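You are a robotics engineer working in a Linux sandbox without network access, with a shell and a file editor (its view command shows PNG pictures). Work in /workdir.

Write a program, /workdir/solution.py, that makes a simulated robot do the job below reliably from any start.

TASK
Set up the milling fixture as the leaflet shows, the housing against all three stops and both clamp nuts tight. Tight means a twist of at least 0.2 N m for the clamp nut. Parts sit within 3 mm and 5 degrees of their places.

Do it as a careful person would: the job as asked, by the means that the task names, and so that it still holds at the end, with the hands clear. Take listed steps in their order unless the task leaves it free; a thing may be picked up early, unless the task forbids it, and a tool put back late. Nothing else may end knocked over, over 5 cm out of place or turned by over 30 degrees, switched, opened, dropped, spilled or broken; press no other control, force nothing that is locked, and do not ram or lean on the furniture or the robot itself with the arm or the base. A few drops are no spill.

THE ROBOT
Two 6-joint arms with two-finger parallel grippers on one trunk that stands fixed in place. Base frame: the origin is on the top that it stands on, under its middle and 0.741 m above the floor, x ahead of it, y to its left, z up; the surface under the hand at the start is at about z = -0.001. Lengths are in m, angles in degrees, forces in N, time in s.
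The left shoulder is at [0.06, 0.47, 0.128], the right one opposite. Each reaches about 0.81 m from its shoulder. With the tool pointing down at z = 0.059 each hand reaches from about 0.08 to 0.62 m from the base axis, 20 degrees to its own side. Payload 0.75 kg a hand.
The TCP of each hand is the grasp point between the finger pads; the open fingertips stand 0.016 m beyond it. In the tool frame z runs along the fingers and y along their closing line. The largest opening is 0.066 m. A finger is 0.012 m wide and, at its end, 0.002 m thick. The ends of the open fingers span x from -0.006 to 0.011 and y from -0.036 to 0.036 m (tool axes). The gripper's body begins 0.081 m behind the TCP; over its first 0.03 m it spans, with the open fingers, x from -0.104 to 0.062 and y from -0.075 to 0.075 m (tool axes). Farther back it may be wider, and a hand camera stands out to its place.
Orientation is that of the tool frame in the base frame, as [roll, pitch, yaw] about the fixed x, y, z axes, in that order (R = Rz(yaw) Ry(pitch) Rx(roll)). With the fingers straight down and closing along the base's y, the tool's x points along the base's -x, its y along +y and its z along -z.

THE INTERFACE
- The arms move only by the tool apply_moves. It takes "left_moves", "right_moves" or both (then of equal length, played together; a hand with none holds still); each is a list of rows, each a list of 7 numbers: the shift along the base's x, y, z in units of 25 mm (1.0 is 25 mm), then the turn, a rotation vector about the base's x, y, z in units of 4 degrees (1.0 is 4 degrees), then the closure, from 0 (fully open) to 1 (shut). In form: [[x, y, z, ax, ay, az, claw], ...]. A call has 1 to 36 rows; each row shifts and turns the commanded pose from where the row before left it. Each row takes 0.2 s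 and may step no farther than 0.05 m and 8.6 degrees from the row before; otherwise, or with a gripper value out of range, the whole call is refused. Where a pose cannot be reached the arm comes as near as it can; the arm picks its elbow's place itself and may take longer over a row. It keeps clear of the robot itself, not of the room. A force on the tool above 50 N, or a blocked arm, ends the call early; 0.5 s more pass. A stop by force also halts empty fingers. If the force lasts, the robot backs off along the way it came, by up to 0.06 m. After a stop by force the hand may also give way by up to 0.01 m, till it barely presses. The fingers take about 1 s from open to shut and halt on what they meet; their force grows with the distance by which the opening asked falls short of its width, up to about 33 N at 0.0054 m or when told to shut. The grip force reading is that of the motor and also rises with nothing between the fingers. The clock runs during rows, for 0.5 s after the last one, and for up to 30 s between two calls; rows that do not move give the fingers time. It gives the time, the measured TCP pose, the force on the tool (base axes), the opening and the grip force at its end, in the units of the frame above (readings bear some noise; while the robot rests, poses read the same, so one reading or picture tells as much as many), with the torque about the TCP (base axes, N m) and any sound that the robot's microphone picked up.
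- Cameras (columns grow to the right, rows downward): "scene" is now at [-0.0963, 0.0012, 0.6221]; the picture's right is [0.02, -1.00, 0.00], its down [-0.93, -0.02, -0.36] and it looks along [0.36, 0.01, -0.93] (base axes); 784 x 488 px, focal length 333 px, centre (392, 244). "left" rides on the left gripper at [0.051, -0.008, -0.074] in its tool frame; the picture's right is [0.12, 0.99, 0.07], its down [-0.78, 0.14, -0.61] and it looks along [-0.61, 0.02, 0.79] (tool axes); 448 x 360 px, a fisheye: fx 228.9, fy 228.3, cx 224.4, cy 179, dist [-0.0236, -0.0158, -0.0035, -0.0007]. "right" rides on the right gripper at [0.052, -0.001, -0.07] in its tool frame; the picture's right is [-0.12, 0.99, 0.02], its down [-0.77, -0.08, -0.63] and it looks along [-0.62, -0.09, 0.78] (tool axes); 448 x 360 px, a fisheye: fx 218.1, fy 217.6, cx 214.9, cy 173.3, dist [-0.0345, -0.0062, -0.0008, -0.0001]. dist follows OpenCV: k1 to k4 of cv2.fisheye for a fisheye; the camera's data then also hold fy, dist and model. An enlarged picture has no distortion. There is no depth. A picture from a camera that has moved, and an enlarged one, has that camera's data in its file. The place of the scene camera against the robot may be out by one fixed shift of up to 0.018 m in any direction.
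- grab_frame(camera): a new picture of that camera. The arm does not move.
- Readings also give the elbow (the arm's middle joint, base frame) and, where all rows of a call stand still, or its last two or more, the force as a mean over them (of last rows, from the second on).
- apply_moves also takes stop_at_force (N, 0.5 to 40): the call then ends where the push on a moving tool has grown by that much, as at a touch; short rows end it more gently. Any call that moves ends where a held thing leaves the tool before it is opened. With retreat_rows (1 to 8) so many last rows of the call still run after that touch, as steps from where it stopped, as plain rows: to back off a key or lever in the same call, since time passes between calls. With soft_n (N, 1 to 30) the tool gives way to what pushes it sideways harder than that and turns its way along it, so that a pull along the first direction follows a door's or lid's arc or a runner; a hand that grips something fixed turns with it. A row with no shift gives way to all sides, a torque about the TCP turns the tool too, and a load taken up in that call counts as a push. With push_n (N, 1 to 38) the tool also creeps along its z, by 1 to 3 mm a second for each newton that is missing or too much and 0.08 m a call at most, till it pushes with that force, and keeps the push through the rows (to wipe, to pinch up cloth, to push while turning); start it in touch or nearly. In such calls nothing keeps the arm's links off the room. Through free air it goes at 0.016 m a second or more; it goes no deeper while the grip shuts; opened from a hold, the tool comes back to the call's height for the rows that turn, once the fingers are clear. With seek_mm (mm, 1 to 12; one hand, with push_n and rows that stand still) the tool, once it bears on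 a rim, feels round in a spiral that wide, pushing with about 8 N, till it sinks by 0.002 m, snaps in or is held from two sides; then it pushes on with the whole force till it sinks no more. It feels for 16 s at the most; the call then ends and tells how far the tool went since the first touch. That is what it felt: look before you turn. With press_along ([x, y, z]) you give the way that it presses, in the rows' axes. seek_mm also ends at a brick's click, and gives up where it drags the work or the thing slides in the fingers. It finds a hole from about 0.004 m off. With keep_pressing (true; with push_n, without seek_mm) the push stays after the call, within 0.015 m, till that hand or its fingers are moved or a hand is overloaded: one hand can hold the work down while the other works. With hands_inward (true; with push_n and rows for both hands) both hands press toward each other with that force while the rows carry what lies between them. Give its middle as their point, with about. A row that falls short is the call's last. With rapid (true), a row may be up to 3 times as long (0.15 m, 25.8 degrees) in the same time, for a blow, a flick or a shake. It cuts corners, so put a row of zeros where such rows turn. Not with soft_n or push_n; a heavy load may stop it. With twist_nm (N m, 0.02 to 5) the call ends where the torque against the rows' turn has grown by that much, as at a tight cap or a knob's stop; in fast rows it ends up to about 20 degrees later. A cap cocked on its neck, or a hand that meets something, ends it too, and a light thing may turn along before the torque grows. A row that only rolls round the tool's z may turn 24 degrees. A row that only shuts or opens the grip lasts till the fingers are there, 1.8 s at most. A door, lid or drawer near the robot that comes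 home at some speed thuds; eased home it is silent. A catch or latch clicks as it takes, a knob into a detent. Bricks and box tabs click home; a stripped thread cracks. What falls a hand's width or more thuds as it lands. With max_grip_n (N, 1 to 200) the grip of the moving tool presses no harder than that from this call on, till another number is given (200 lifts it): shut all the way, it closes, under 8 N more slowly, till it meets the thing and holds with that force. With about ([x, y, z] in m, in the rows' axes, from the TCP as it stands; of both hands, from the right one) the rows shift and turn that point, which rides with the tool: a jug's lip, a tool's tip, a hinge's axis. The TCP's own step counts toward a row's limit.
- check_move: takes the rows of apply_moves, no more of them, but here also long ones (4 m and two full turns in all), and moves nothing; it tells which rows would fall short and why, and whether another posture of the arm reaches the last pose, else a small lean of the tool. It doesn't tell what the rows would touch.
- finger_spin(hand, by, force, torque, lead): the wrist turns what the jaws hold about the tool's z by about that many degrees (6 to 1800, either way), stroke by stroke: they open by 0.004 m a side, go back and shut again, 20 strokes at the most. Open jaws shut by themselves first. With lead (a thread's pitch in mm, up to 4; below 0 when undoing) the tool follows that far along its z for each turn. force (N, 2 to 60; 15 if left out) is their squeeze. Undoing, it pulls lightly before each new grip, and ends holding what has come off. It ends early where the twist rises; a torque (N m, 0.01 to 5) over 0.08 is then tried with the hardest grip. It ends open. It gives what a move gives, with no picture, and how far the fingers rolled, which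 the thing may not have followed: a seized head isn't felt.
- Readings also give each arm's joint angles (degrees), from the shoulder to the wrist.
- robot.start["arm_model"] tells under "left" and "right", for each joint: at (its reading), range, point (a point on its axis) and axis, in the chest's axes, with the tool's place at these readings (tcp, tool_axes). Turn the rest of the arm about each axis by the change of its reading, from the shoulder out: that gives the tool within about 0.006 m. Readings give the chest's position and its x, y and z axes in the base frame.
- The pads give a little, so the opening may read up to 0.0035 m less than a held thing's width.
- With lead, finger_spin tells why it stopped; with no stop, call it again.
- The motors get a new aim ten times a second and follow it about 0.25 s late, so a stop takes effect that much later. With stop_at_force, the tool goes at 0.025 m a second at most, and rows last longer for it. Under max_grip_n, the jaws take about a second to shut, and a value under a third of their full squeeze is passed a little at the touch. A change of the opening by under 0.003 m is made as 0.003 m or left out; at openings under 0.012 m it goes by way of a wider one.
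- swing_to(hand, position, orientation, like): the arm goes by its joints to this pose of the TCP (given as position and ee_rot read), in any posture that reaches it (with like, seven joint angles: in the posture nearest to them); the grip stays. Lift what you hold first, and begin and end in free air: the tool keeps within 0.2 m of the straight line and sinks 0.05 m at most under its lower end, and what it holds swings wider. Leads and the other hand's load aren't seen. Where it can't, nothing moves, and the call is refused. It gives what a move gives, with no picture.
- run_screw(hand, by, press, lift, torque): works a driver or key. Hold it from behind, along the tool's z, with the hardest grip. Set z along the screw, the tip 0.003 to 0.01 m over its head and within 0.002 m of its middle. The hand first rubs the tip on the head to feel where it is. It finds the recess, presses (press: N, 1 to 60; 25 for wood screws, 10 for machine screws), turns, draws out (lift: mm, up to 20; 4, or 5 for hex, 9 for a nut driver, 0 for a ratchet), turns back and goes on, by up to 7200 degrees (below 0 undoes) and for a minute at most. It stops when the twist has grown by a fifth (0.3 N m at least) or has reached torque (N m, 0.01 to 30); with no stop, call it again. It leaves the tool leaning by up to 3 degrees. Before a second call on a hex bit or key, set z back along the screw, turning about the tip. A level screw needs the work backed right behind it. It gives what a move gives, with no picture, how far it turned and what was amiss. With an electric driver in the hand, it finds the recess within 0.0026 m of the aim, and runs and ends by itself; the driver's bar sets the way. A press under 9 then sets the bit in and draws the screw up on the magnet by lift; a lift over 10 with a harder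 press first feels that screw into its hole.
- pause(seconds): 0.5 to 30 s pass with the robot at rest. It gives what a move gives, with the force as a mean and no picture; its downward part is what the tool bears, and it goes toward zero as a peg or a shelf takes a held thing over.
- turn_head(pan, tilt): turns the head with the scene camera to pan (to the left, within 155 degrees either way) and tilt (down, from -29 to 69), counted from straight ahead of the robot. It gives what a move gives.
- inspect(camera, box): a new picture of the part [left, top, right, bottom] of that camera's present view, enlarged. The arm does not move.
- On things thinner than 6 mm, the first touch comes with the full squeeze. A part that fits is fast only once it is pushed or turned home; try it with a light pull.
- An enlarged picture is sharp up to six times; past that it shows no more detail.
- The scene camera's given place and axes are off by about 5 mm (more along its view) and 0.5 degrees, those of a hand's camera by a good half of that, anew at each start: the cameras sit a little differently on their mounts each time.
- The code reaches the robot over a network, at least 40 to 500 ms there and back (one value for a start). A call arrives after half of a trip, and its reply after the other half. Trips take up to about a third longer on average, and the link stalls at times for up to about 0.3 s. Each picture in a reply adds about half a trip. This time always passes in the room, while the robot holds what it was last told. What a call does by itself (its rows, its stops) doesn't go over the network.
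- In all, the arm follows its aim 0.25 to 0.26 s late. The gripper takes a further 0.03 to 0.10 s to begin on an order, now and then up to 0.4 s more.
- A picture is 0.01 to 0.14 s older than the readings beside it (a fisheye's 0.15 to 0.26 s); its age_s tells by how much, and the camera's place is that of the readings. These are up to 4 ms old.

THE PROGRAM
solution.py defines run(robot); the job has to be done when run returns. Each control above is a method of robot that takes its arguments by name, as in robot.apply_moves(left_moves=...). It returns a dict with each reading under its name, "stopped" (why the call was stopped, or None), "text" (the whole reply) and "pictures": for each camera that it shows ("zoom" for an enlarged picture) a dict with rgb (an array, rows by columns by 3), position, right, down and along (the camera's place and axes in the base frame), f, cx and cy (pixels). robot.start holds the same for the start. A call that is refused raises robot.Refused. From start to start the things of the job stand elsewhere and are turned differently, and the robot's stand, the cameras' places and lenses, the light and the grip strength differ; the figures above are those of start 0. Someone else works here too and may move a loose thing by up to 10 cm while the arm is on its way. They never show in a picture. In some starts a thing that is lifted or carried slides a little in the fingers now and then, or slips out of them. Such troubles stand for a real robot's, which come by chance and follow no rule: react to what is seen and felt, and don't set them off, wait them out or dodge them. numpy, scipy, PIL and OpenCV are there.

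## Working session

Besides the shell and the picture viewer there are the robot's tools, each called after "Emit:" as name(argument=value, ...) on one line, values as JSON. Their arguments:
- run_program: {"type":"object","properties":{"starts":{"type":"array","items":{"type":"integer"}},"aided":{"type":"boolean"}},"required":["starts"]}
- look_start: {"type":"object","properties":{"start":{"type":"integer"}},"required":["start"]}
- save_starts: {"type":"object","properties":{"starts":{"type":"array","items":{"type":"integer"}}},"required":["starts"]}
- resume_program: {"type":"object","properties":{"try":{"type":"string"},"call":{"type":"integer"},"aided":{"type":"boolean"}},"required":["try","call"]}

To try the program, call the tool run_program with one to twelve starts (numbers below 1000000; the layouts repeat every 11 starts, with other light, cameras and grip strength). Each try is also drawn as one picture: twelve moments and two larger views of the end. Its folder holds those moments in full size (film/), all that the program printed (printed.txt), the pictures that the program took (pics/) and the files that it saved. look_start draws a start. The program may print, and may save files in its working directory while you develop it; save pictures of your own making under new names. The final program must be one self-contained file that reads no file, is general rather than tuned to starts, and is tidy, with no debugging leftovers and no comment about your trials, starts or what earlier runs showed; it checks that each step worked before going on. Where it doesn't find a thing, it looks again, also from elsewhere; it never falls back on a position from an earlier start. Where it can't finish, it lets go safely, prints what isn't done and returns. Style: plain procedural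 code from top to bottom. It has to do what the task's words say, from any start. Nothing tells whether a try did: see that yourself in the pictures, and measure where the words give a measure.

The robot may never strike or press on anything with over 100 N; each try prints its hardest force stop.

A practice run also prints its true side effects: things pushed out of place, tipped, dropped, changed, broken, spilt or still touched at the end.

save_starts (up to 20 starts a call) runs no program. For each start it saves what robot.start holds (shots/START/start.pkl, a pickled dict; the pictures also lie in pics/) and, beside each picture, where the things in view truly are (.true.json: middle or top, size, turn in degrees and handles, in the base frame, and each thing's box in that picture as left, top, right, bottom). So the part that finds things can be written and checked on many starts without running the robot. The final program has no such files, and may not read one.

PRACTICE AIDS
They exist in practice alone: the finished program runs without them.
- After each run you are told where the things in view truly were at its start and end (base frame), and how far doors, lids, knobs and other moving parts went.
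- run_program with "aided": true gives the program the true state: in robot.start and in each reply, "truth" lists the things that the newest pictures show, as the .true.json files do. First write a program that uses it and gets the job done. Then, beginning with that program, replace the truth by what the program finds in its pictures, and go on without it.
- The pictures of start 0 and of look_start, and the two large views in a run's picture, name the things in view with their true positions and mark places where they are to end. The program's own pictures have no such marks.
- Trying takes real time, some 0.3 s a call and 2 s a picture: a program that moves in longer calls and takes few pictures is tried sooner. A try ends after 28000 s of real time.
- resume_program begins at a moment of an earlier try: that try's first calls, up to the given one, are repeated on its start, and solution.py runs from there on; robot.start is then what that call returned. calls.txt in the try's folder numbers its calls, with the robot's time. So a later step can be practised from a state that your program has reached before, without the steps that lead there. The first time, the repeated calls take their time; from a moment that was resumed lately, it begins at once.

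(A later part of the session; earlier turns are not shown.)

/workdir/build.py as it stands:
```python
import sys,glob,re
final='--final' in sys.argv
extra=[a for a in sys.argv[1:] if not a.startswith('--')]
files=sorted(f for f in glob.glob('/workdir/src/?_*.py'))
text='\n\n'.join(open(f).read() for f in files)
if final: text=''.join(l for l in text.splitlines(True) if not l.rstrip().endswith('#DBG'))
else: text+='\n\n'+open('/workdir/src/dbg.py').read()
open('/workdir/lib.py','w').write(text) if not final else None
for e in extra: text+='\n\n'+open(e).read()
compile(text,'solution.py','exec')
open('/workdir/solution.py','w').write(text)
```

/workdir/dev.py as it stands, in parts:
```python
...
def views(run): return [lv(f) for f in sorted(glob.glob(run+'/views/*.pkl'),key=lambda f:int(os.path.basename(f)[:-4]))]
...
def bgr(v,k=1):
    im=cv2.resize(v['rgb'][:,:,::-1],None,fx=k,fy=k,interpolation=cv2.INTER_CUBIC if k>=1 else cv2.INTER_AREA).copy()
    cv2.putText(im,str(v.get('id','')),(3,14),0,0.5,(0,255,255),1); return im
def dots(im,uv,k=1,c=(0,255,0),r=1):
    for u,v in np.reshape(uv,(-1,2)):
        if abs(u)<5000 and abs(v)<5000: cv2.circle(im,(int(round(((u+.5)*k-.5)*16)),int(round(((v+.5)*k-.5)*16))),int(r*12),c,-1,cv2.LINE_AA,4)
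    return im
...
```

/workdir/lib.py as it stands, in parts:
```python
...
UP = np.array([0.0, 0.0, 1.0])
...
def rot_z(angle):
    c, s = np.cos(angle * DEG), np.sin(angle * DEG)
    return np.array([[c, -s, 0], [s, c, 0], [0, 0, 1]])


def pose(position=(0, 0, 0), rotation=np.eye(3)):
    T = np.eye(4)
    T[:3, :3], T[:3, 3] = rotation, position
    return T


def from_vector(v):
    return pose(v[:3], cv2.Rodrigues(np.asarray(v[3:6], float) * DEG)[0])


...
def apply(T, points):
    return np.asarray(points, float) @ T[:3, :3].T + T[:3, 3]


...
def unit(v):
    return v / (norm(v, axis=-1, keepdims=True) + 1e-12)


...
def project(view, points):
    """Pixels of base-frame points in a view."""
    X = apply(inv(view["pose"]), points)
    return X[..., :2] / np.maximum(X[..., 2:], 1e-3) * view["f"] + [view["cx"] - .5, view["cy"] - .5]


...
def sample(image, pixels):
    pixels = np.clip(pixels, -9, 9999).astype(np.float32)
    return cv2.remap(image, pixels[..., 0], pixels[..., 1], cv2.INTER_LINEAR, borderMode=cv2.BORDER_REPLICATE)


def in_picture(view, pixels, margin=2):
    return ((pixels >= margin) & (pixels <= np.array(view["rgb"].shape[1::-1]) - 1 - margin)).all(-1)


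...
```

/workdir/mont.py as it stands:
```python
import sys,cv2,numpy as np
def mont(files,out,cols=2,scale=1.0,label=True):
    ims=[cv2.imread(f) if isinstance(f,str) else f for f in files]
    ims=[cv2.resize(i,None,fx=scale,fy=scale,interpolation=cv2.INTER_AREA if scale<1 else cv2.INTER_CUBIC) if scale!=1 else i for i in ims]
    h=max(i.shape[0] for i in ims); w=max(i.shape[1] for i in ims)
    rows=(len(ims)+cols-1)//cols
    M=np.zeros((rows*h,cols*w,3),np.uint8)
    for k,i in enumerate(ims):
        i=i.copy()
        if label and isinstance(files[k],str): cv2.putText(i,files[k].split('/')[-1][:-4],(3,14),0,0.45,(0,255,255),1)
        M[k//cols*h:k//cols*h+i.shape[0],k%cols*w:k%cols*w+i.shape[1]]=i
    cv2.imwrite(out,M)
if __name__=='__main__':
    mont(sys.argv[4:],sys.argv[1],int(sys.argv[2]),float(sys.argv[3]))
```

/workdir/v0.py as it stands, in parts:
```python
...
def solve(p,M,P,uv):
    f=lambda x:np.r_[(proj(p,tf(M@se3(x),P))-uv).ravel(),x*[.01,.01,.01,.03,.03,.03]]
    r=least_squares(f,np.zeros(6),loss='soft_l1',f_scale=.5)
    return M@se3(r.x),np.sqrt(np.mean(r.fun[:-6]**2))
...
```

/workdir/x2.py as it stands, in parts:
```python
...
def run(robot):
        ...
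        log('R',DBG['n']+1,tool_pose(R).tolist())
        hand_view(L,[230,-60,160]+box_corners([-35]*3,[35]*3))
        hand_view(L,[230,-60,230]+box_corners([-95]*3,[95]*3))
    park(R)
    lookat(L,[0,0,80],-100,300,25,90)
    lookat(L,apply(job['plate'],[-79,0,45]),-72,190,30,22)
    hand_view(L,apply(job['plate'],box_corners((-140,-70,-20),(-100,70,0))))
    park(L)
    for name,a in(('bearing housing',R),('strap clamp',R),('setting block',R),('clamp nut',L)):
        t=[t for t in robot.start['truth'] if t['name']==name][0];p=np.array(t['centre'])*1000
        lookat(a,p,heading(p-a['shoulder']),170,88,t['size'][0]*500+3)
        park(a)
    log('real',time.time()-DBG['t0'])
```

View /workdir/v/a.png

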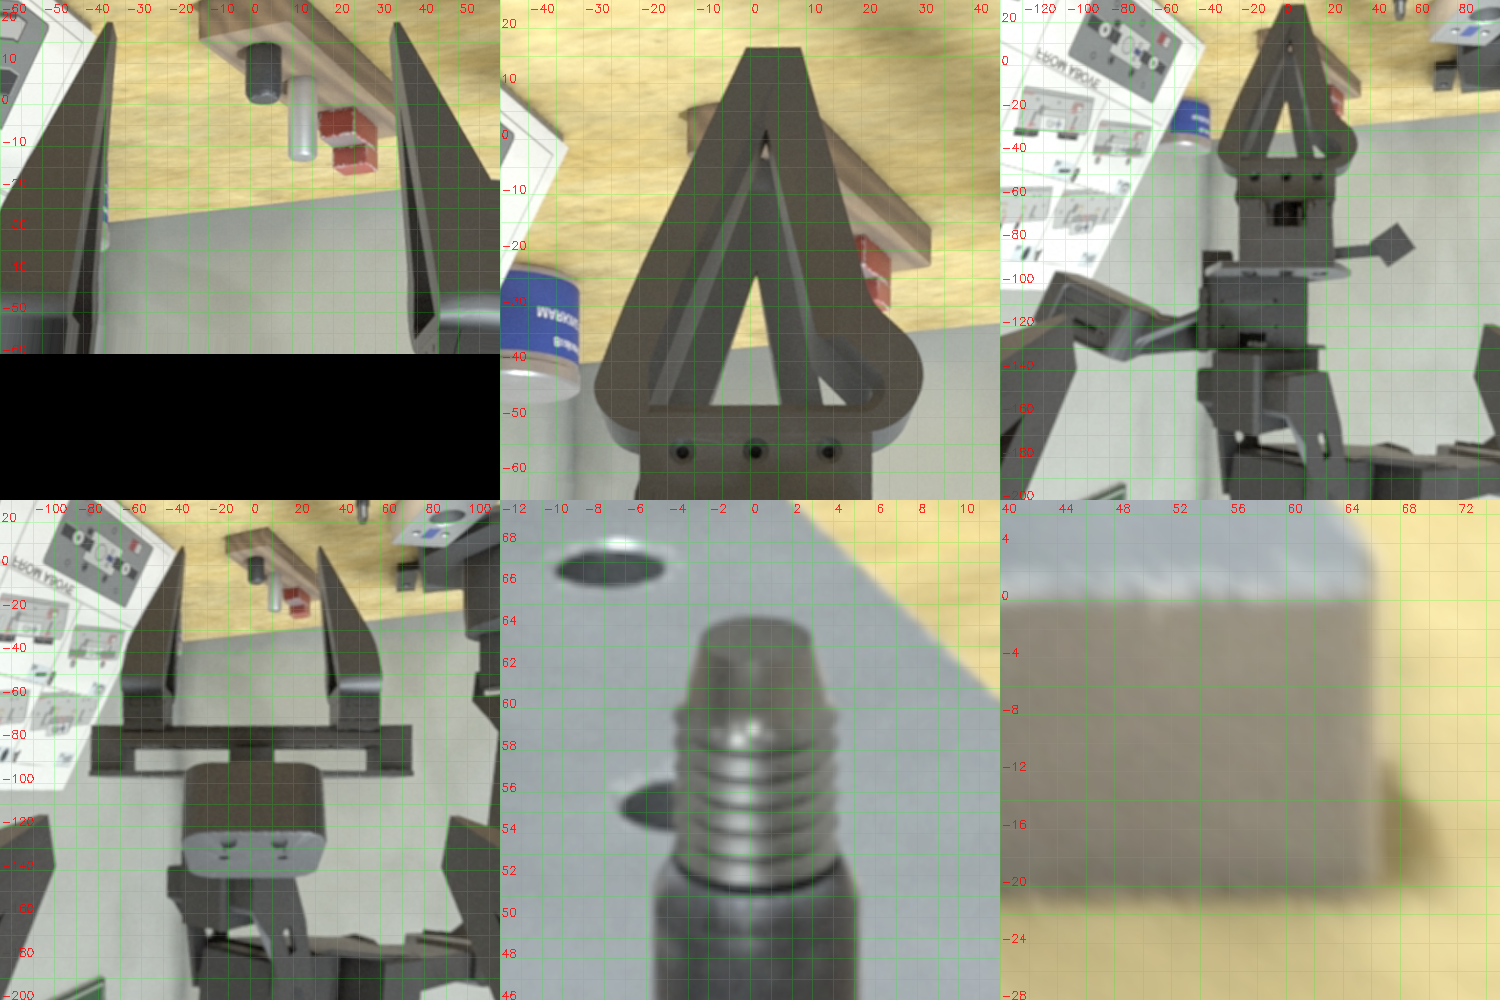

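View /workdir/v/b.png

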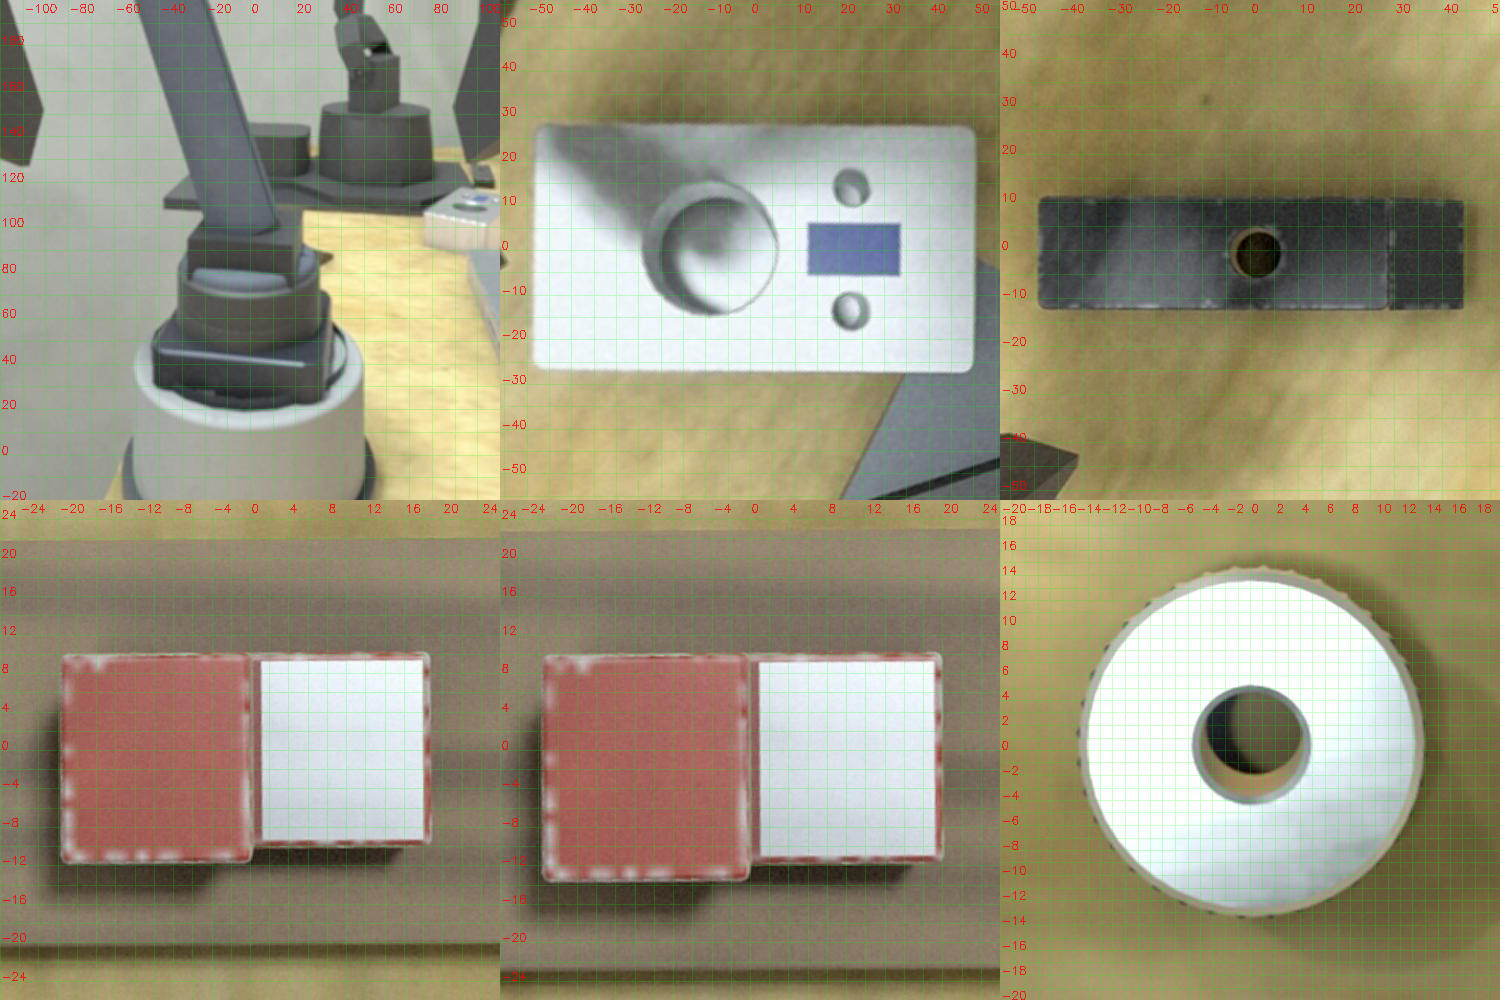

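```bash
cd /workdir
cat > src/b_shapes.py <<'EOF'
# ---------------------------------------------------------------- shapes

def ring(radius, z, x=0.0, y=0.0):
    turn = np.arange(32) * np.pi / 16
    return np.c_[x + radius * np.cos(turn), y + radius * np.sin(turn), np.full(32, z)]


def oblong(x0, x1, y0, y1, z):
    return np.array([(x0, y0, z), (x1, y0, z), (x1, y1, z), (x0, y1, z)], float)


def edge_points(a, b, normal, other, spacing):
    """Rows of point, direction and the normals of the two faces that meet along the edge from a to b."""
    count = max(1, round(norm(b - a) / spacing))
    return [np.r_[a + (b - a) * t, unit(b - a), normal, other] for t in (np.arange(count) + .5) / count]


def solid(*outlines, spacing=2.0):
    """A convex body through the given outlines: its faces and points along its edges."""
    outlines = np.array(outlines, float)
    middle = outlines.mean((0, 1))
    ahead = np.roll(outlines, -1, 1)
    sides = unit(np.cross(ahead[1:] - outlines[:-1], outlines[1:] - ahead[:-1]))
    caps = [np.broadcast_to(unit(np.cross(o[1] - o[0], o[2] - o[1])), (1, *o.shape)) for o in outlines[[0, -1]]]
    normals, anchors = np.concatenate([caps[0], sides, caps[1]]), np.concatenate([outlines[:1], outlines])
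    normals = normals * np.sign(((anchors - middle) * normals).sum(-1, keepdims=True))
    edges = []
    for i, j in np.ndindex(outlines.shape[:2]):
        edges += edge_points(outlines[i, j], ahead[i, j], normals[i, j], normals[i + 1, j], spacing)
        if i:
            edges += edge_points(outlines[i - 1, j], outlines[i, j], normals[i, j - 1], normals[i, j], spacing)
    corners = outlines.reshape(-1, 3)
    normals = np.unique(normals.reshape(-1, 3).round(6), axis=0)
    return {"normals": normals, "offsets": (corners @ normals.T).max(0), "edges": np.array(edges),
            "corners": corners, "middle": middle, "radius": norm(corners - middle, axis=1).max()}


def turned(*profile, x=0.0):
    return solid(*[ring(radius, z, x) for radius, z in profile])


def cuboid(x0, x1, y0, y1, z0, z1, spacing=2.0):
    return solid(oblong(x0, x1, y0, y1, z0), oblong(x0, x1, y0, y1, z1), spacing=spacing)


def mark(outline, normal=UP):
    """The edge of a bore or a label on a face."""
    return np.array([row for a, b in zip(outline, np.roll(outline, -1, 0)) for row in edge_points(a, b, normal, 0 * UP, 2)])


def shape(solids, marks=(), **facts):
    corners = np.concatenate([s["corners"] for s in solids])
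    return dict(facts, solids=solids, edges=np.concatenate([s["edges"] for s in solids] + list(marks)), corners=corners,
                middle=(corners.min(0) + corners.max(0)) / 2, size=norm(np.ptp(corners, axis=0)))


def shank(x=0.0):
    return turned((3.6, -13), (4.9, -11), (4.9, 0), x=x)


def pin(radius, height, chamfer, colour):
    head = turned((radius, 0), (radius, height - chamfer), (radius - chamfer, height))
    return shape([head, shank()], colour=colour, spot=(0, 0, height), width=2 * radius, height=height, round=True)


PLATE_HEIGHT, RACK_HEIGHT, SHANK_LENGTH = 22, 20, 13
STUD_TOP, THREAD_TOP, PITCH = 63, 60, 1.25
HOLE_RADIUS = 5.17
# The plate's frame lies in the middle of its top, x to the right and y away as seen from its front.
HOLES = np.array([(x, y, 0) for x, y in (
    (-38, 18), (-38, -18), (38, 0), (-34, 38), (34, 38), (-60, -21), (-118, 0), (118, 0),
    (70, -48), (94, -48), (-82, 48), (82, 48), (-82, -48), (0, -48))], float)
STRAP_SIDE = np.array([(-46, 0, 0), (45, 0, 0), (45, 0, 6), (29, 0, 12), (-46, 0, 12)])
SHAPES = {
    "rest pad": pin(8, 12, 1, "gold"),
    "stop pin": pin(9.5, 26, 2, "black"),
    "heel post": pin(8, 42, 1, "grey"),
    "housing": shape([cuboid(-50, 50, -28, 28, 0, 30, 3)],
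                     [mark(ring(15, 30, -10)), mark(oblong(12, 33, -6, 6, 30)),
                      mark(ring(4.25, 30, 22, 14)[::2]), mark(ring(4.25, 30, 22, -14)[::2])],
                     colour="blue", spot=(22.5, 0, 30), width=56, height=30, round=False),
    "setting block": shape([cuboid(-20, 0, -11, 11, 0, 28), cuboid(-20, 20, -11, 11, 0, 16), shank(-12), shank(12)],
                           [mark(oblong(1, 19, -10, 10, 16))],
                           colour="red", spot=(-10, 0, 28), width=22, height=28, round=False),
    "strap": shape([solid(STRAP_SIDE - [0, 12, 0], STRAP_SIDE + [0, 12, 0], spacing=2.5)],
                   [mark(ring(5.5, 12)[::2]), mark(ring(5.5, 0)[::2], -UP)],
                   colour="black", spot=(-20, 0, 12), width=24, height=12, round=False),
    "nut": shape([turned((13, 0), (14, 1), (14, 14), (13, 15))], [mark(ring(4.75, 15)), mark(ring(4.75, 0), -UP)],
                 colour="grey", spot=(9, 0, 15), width=28, height=15, round=True),
    "short rack": shape([cuboid(-80, 80, -23, 23, 0, RACK_HEIGHT, 4)]),
    "long rack": shape([cuboid(-95, 95, -25, 25, 0, RACK_HEIGHT, 4)]),
    "plate": shape([cuboid(-140, 140, -70, 70, -PLATE_HEIGHT, 0, 6)]
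                   + [turned((5, 0), (5, 51), (4, 53), x=x) for x in (-82, 82)]
                   + [turned((3.9, 53), (3.9, THREAD_TOP - .5), (2.7, STUD_TOP), x=x) for x in (-82, 82)],
                   [mark(ring(HOLE_RADIUS, 0, x, y)) for x, y, _ in HOLES] + [mark(oblong(-140, -100, -70, -62, 0))]),
}

# The gripper in the tool's frame. A finger is given as on the +y side with the jaws shut.
FINGERTIPS = np.array([4.0, 0, 16])
FINGER_END = (oblong(-1, 9.5, .3, 1.6, 16), oblong(-19, 20, 2.6, 23, -25))
FINGER_ROOT = (oblong(-21, 22, 2.6, 24, -25), oblong(-28, 31, 3.6, 27, -38), oblong(-28, 31, 4, 27, -81))


def fingers(width, sections):
    return [solid(*(np.array(outlines) + [0, width / 2, 0]) * [1, side, 1], spacing=1.0)
            for outlines in sections for side in (1, -1)]


def scaled(T, scale):
    return pose(T[:3, 3], T[:3, :3] * scale)
EOF
cat > src/e_match.py <<'EOF'
# ---------------------------------------------------------------- matching shapes to pictures

def hidden(points, eye, bodies):
    """Which points lie behind one of the bodies, each a pair of solids and their frame."""
    covered = np.zeros(len(points), bool)
    for solids, frame in bodies:
        back = inv(frame)
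        origin = apply(back, eye)
        sight = apply(back, points) - origin
        for body in solids:
            if not (norm(np.cross(unit(sight), body["middle"] - origin), axis=1) < body["radius"]).any():
                continue
            rate = sight @ body["normals"].T + 1e-9
            crossing = (body["offsets"] - .15 - body["normals"] @ origin) / rate
            enter, leave = np.where(rate < 0, crossing, 0).max(1), np.where(rate > 0, crossing, 1).min(1)
            covered |= np.maximum(enter, 0) < np.minimum(leave, 1)
    return covered


def seen_edges(view, form, frame, others=()):
    """The rows of a shape's edge points that show in a view, and which of them are on its outline."""
    eye = view["pose"][:3, 3]
    edges = form["edges"]
    sight = unit(apply(inv(frame), eye) - edges[:, :3])
    first, second = (sight * edges[:, 6:9]).sum(1), (sight * edges[:, 9:]).sum(1)
    crease = ((edges[:, 6:9] * edges[:, 9:]).sum(1) < .95) & (np.minimum(first, second) > .1)
    outline = (first > 0) != (second > 0)
    edges, outline = edges[crease | outline], outline[crease | outline]
    free = ~hidden(apply(frame, edges[:, :3]), eye, [(form["solids"], frame), *others])
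    return edges[free], outline[free]


def edge_pixels(view, edges, frame):
    """Pixels of edge points and the unit normals of the edges in the picture."""
    pixels = project(view, apply(frame, edges[:, :3]))
    along = unit(project(view, apply(frame, edges[:, :3] + .1 * edges[:, 3:6])) - pixels)
    return pixels, along[:, ::-1] * [1, -1]


def pixels_per_mm(view, point):
    return view["f"] / max(apply(inv(view["pose"]), point)[2], 1)


def gradients(view, blur):
    """Steps of brightness and hue across and down the picture."""
    key = ("gradients", round(blur * 4))
    if key not in view:
        blur = key[1] / 4
        mixed = view["tone"] @ np.float32([[1 / 3, 1.4, 0], [1 / 3, -1.4, 1], [1 / 3, 0, -1]])
        smooth = cv2.GaussianBlur(mixed, (0, 0), blur) * np.float32(np.hypot(blur, 1) * 2.5 / 8)
        view[key] = cv2.Sobel(smooth, -1, 1, 0), cv2.Sobel(smooth, -1, 0, 1)
    return view[key]


def edge_strength(across, down, normal_x, normal_y):
    """The step across an edge of the given normal, and how surely that is such an edge, from 0 to 1."""
    step = ((across * normal_x + down * normal_y) ** 2).sum(-1)
    whole = (across ** 2 + down ** 2).sum(-1) + 1e-9
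    return np.sqrt(step), step / (step + .12 ** 2) * (step / whole) ** 4


def nearest_edges(view, pixels, normals, window, blur):
    """For each edge point the offset to the likeliest edge along its normal, and that edge's strength."""
    offsets = np.linspace(-window, window, 2 * int(window / .5) + 3)
    spots = pixels[:, None] + normals[:, None] * offsets[:, None]
    step, strength = edge_strength(*(sample(g, spots) for g in gradients(view, blur)), *normals.T[:, :, None, None])
    left, middle, right = step[:, :-2], step[:, 1:-1], step[:, 2:]
    strength = strength[:, 1:-1] * (middle > left) * (middle >= right)
    pick = np.arange(len(pixels)), (strength * middle ** .3 * np.exp(-(offsets[1:-1] / window) ** 2)).argmax(1)
    between = (left - right)[pick] / np.minimum(2 * (left - 2 * middle + right)[pick], -1e-6)
    return offsets[1:-1][pick[1]] + np.clip(between, -1, 1) * (offsets[1] - offsets[0]), strength[pick]


def refine(sights, form, guess, scale, freedom, window):
    """Fit a shape's edges to pairs of a view and the bodies that may hide it.

    The columns of freedom are the shifts and turns, in the shape's frame, that are to be expected.
    Gives the pose and the share of its edges that the pictures bear out.
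    """
    x, score = np.zeros(freedom.shape[1]), 0.0
    for reach in (window, window, window * .6, window * .4, 0, 0):
        T = guess @ from_vector(freedom @ x)
        terms = []
        for view, others in sights:
            edges, outline = seen_edges(view, form, scaled(T, scale), others)
            pixels, normals = edge_pixels(view, edges, scaled(T, scale))
            inside = in_picture(view, pixels, 3)
            if inside.sum() < 12:
                continue
            edges, outline, pixels, normals = edges[inside], outline[inside], pixels[inside], normals[inside]
            zoom = pixels_per_mm(view, apply(T, edges[:, :3].mean(0) * scale))
            fine = max(.9, .3 * zoom)
            span = max(reach * zoom, 2 * fine)
            offsets, strength = nearest_edges(view, pixels, normals, span, max(.7, .14 * zoom))
            slopes = [((project(view, apply(guess @ from_vector(freedom @ (x + dx)), edges[:, :3] * scale)) - pixels)
                       * normals).sum(1) / .01 for dx in np.eye(len(x)) * .01]
            terms.append(np.c_[np.transpose(slopes) / fine, offsets / fine, strength, np.where(outline, 1, .4),
                               np.full(len(pixels), .35 * span / fine)])
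        if not terms:
            return T, 0.0
        terms = np.concatenate(terms)
        slopes, (offsets, strength, worth, limit) = terms[:, :-4], terms[:, -4:].T
        change = np.zeros(len(x))
        for _ in range(6):
            weights = strength * worth / (1 + ((slopes @ change - offsets) / limit) ** 2) ** 2 * .5
            change = np.linalg.solve((slopes.T * weights) @ slopes + np.eye(len(x)), (slopes.T * weights) @ offsets - x)
        x += change
        score = np.average(strength * np.exp(-(slopes @ change - offsets) ** 2 / 2), weights=worth)
    return guess @ from_vector(freedom @ x), score


def edge_maps(view, shrink):
    """Widened edge strengths for eight directions in the picture made smaller."""
    key = ("maps", shrink)
    if key not in view:
        across, down = (cv2.resize(g, None, fx=1 / shrink, fy=1 / shrink, interpolation=cv2.INTER_LINEAR)
                        for g in gradients(view, .7 * shrink))
        maps = [edge_strength(across, down, *np.float32(rot_z(22.5 * i)[:2, 0]))[1] for i in range(8)]
        view[key] = np.array([np.pad(cv2.blur(cv2.dilate(m, np.ones((3, 3))), (3, 3)) - .7 * cv2.blur(m, (13, 13)), 1)
                              for m in maps])
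    return view[key]


def sweep(view, form, frame, others, shifts, cell):
    """Rough scores of a shape at many shifts from its frame."""
    edges, outline = seen_edges(view, form, frame, others)
    edges = np.concatenate([edges[outline], edges[~outline][::2]])
    if len(edges) < 12:
        return np.zeros(len(shifts))
    edges = edges[np.linspace(0, len(edges) - 1, min(len(edges), 70)).astype(int)]
    normals = edge_pixels(view, edges, frame)[1]
    direction = np.round(np.arctan2(normals[:, 1], normals[:, 0]) * 8 / np.pi).astype(int) % 8
    shrink = max(1, round(cell * pixels_per_mm(view, frame[:3, 3]) / 2))
    maps = edge_maps(view, shrink)
    pixels = (project(view, apply(frame, edges[:, :3]) + shifts[:, None]) + .5) / shrink + 1
    column, row = np.clip(pixels, 0, np.array(maps.shape[:0:-1]) - 1).astype(int).transpose(2, 0, 1)
    return maps[direction, row, column].mean(1)


def on_a_top(T, spread, turn, height=0.0, tilt=0.0):
    """The freedom of a thing that lies on something: it may slide and turn, and little else."""
    back = T[:3, :3].T
    return np.kron(np.eye(2), back) * [spread, spread, height, tilt, tilt, turn]
EOF
python3 build.py && cat > t3.py <<'EOF'
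from dev import *
from lib import *
import lib
ims=[]
for st in (7,4,10,2):
    V=views(f'runs/009_start{st}')
    for v in (V[8],V[12]):
        v=dict(v,pose=v['mount'])
        form=shape(fingers(v['width'],[FINGER_END]))
        form['edges']=form['edges'][form['edges'][:,2]>-20]
        sh=np.array(list(itertools.product(*[np.arange(-12,13,1.5)]*3)))
        sc=sweep(v,form,pose(),[],sh,1.5);T=pose(sh[sc.argmax()])
        T,s=refine([(v,[])],form,T,1,np.eye(6)[:,:3]*5,1.5)
        print(st,v['side'],v['width'],-T[:3,3],s,sc.max())
        e,o=seen_edges(v,form,T);ims.append(dots(bgr(v,1.7),edge_pixels(v,e,T)[0],1.7)[200:560])
mont(ims,'v/a.png',2)
EOF
python3 t3.py
```

```text
7 left 65.9 [7.25 0.44 3.79] 0.2572613665741421 0.52023834
7 right 65.9 [4.07 4.53 2.34] 0.2571046209402175 0.5417386
4 left 66.0 [ 4.72  2.8  -5.85] 0.2535021810005605 0.56912464
4 right 66.0 [-2.31 -0.11 11.39] 0.2952486548065661 0.4861393
10 left 65.9 [2.6  1.81 5.23] 0.2707343346445181 0.56065995
10 right 65.9 [-3.13 -2.31 12.16] 0.2923304882927792 0.43812278
2 left 66.0 [2.61 0.15 0.32] 0.27061903884008376 0.5576168
2 right 66.0 [4.15 0.4  5.88] 0.2742823834100457 0.5250157
```

View /workdir/v/a.png

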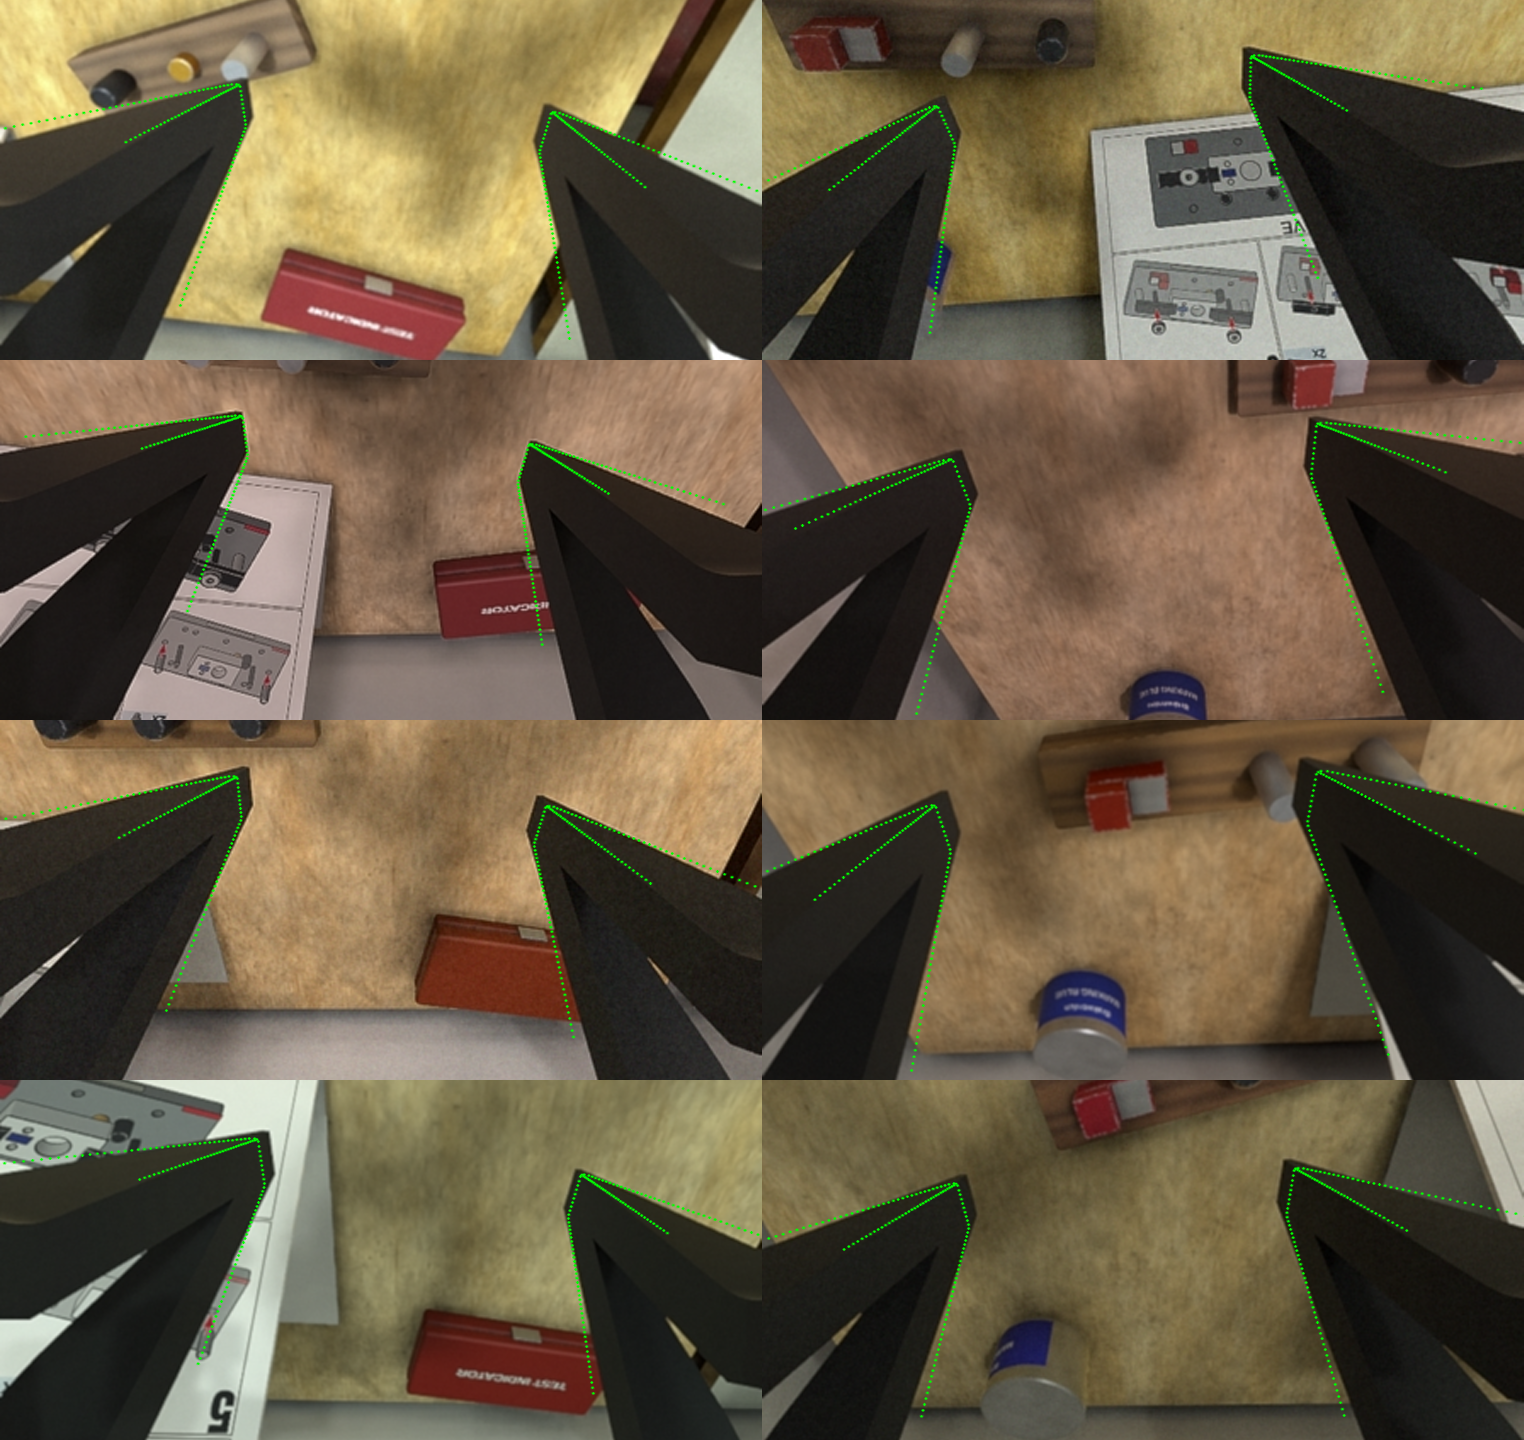

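```bash
cd /workdir && ls && wc -l src/*.py && cat build.py dev.py mont.py
```

```text
__pycache__
build.py
dev.py
k0.py
lib.py
mont.py
obs.pkl
pics
runs
shots
solution.py
src
start0
t1.py
t2.py
t3.py
v
v0.py
x1.py
x2.py
   71 src/a_base.py
  110 src/b_shapes.py
  175 src/c_arm.py
  144 src/d_cam.py
   28 src/dbg.py
  143 src/e_match.py
   61 src/g_calib.py
  732 total
import sys,glob,re
final='--final' in sys.argv
extra=[a for a in sys.argv[1:] if not a.startswith('--')]
files=sorted(f for f in glob.glob('/workdir/src/?_*.py'))
text='\n\n'.join(open(f).read() for f in files)
if final: text=''.join(l for l in text.splitlines(True) if not l.rstrip().endswith('#DBG'))
else: text+='\n\n'+open('/workdir/src/dbg.py').read()
open('/workdir/lib.py','w').write(text) if not final else None
for e in extra: text+='\n\n'+open(e).read()
compile(text,'solution.py','exec')
open('/workdir/solution.py','w').write(text)
import json,cv2,numpy as np,pickle,glob,os
from scipy.spatial.transform import Rotation as Ro
from mont import mont
np.set_printoptions(precision=2,suppress=True,linewidth=200)
def load(path):
    p=json.load(open(path[:-4]+'.json'))
    for k in ('position','right','down','along','dist'):
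        if k in p: p[k]=np.array(p[k])
    p['rgb']=cv2.imread(path)[:,:,::-1].copy()
    return p
def lastrun(start=None):
    r=sorted(glob.glob('/workdir/runs/*_start%s'%('*' if start is None else start)),key=lambda s:int(os.path.basename(s).split('_')[0]))
    return r[-1]
def lv(run,n=None):
    d=pickle.load(open(run if n is None else '%s/views/%03d.pkl'%(run,n),'rb'))
    d['rgb']=cv2.imdecode(d.pop('png'),1); d['tone']=np.log(d['rgb'].astype('f4')+20)
    return d
def views(run): return [lv(f) for f in sorted(glob.glob(run+'/views/*.pkl'),key=lambda f:int(os.path.basename(f)[:-4]))]
def calls(run):
    out=[]
    with open(run+'/calls.pkl','rb') as f:
        while True:
            try: out.append(pickle.load(f))
            except EOFError: return out
def bgr(v,k=1):
    im=cv2.resize(v['rgb'][:,:,::-1],None,fx=k,fy=k,interpolation=cv2.INTER_CUBIC if k>=1 else cv2.INTER_AREA).copy()
    cv2.putText(im,str(v.get('id','')),(3,14),0,0.5,(0,255,255),1); return im
def dots(im,uv,k=1,c=(0,255,0),r=1):
    for u,v in np.reshape(uv,(-1,2)):
        if abs(u)<5000 and abs(v)<5000: cv2.circle(im,(int(round(((u+.5)*k-.5)*16)),int(round(((v+.5)*k-.5)*16))),int(r*12),c,-1,cv2.LINE_AA,4)
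    return im
def grid(v,o,eu,ev,ur,vr,size=500,step=5):
    import lib
    k=size/max(ur[1]-ur[0],vr[1]-vr[0])
    u,w=np.meshgrid(ur[0]+np.arange(int((ur[1]-ur[0])*k))/k,vr[1]-np.arange(int((vr[1]-vr[0])*k))/k)
    P=np.array(o)+u[...,None]*np.array(eu)+w[...,None]*np.array(ev)
    im=lib.sample(v['rgb'],lib.project(v,P))[:,:,::-1]; im=(255*(im/255.)**.7).astype('u1');g=im.copy()
    for a in range(int(np.ceil(ur[0]/step))*step,int(ur[1]),step):
        x=int(round((a-ur[0])*k));cv2.line(g,(x,0),(x,9999),(0,255,0),1)
        if a%(2*step)==0: cv2.putText(im,str(a),(x+1,12),0,.38,(0,0,255),1)
    for a in range(int(np.ceil(vr[0]/step))*step,int(vr[1]),step):
        y=int(round((vr[1]-a)*k));cv2.line(g,(0,y),(9999,y),(0,255,0),1)
        if a%(2*step)==0: cv2.putText(im,str(a),(1,y-1),0,.38,(0,0,255),1)
    return cv2.addWeighted(im,.8,g,.2,0)
import sys,cv2,numpy as np
def mont(files,out,cols=2,scale=1.0,label=True):
    ims=[cv2.imread(f) if isinstance(f,str) else f for f in files]
    ims=[cv2.resize(i,None,fx=scale,fy=scale,interpolation=cv2.INTER_AREA if scale<1 else cv2.INTER_CUBIC) if scale!=1 else i for i in ims]
    h=max(i.shape[0] for i in ims); w=max(i.shape[1] for i in ims)
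    rows=(len(ims)+cols-1)//cols
    M=np.zeros((rows*h,cols*w,3),np.uint8)
    for k,i in enumerate(ims):
        i=i.copy()
        if label and isinstance(files[k],str): cv2.putText(i,files[k].split('/')[-1][:-4],(3,14),0,0.45,(0,255,255),1)
        M[k//cols*h:k//cols*h+i.shape[0],k%cols*w:k%cols*w+i.shape[1]]=i
    cv2.imwrite(out,M)
if __name__=='__main__':
    mont(sys.argv[4:],sys.argv[1],int(sys.argv[2]),float(sys.argv[3]))
```

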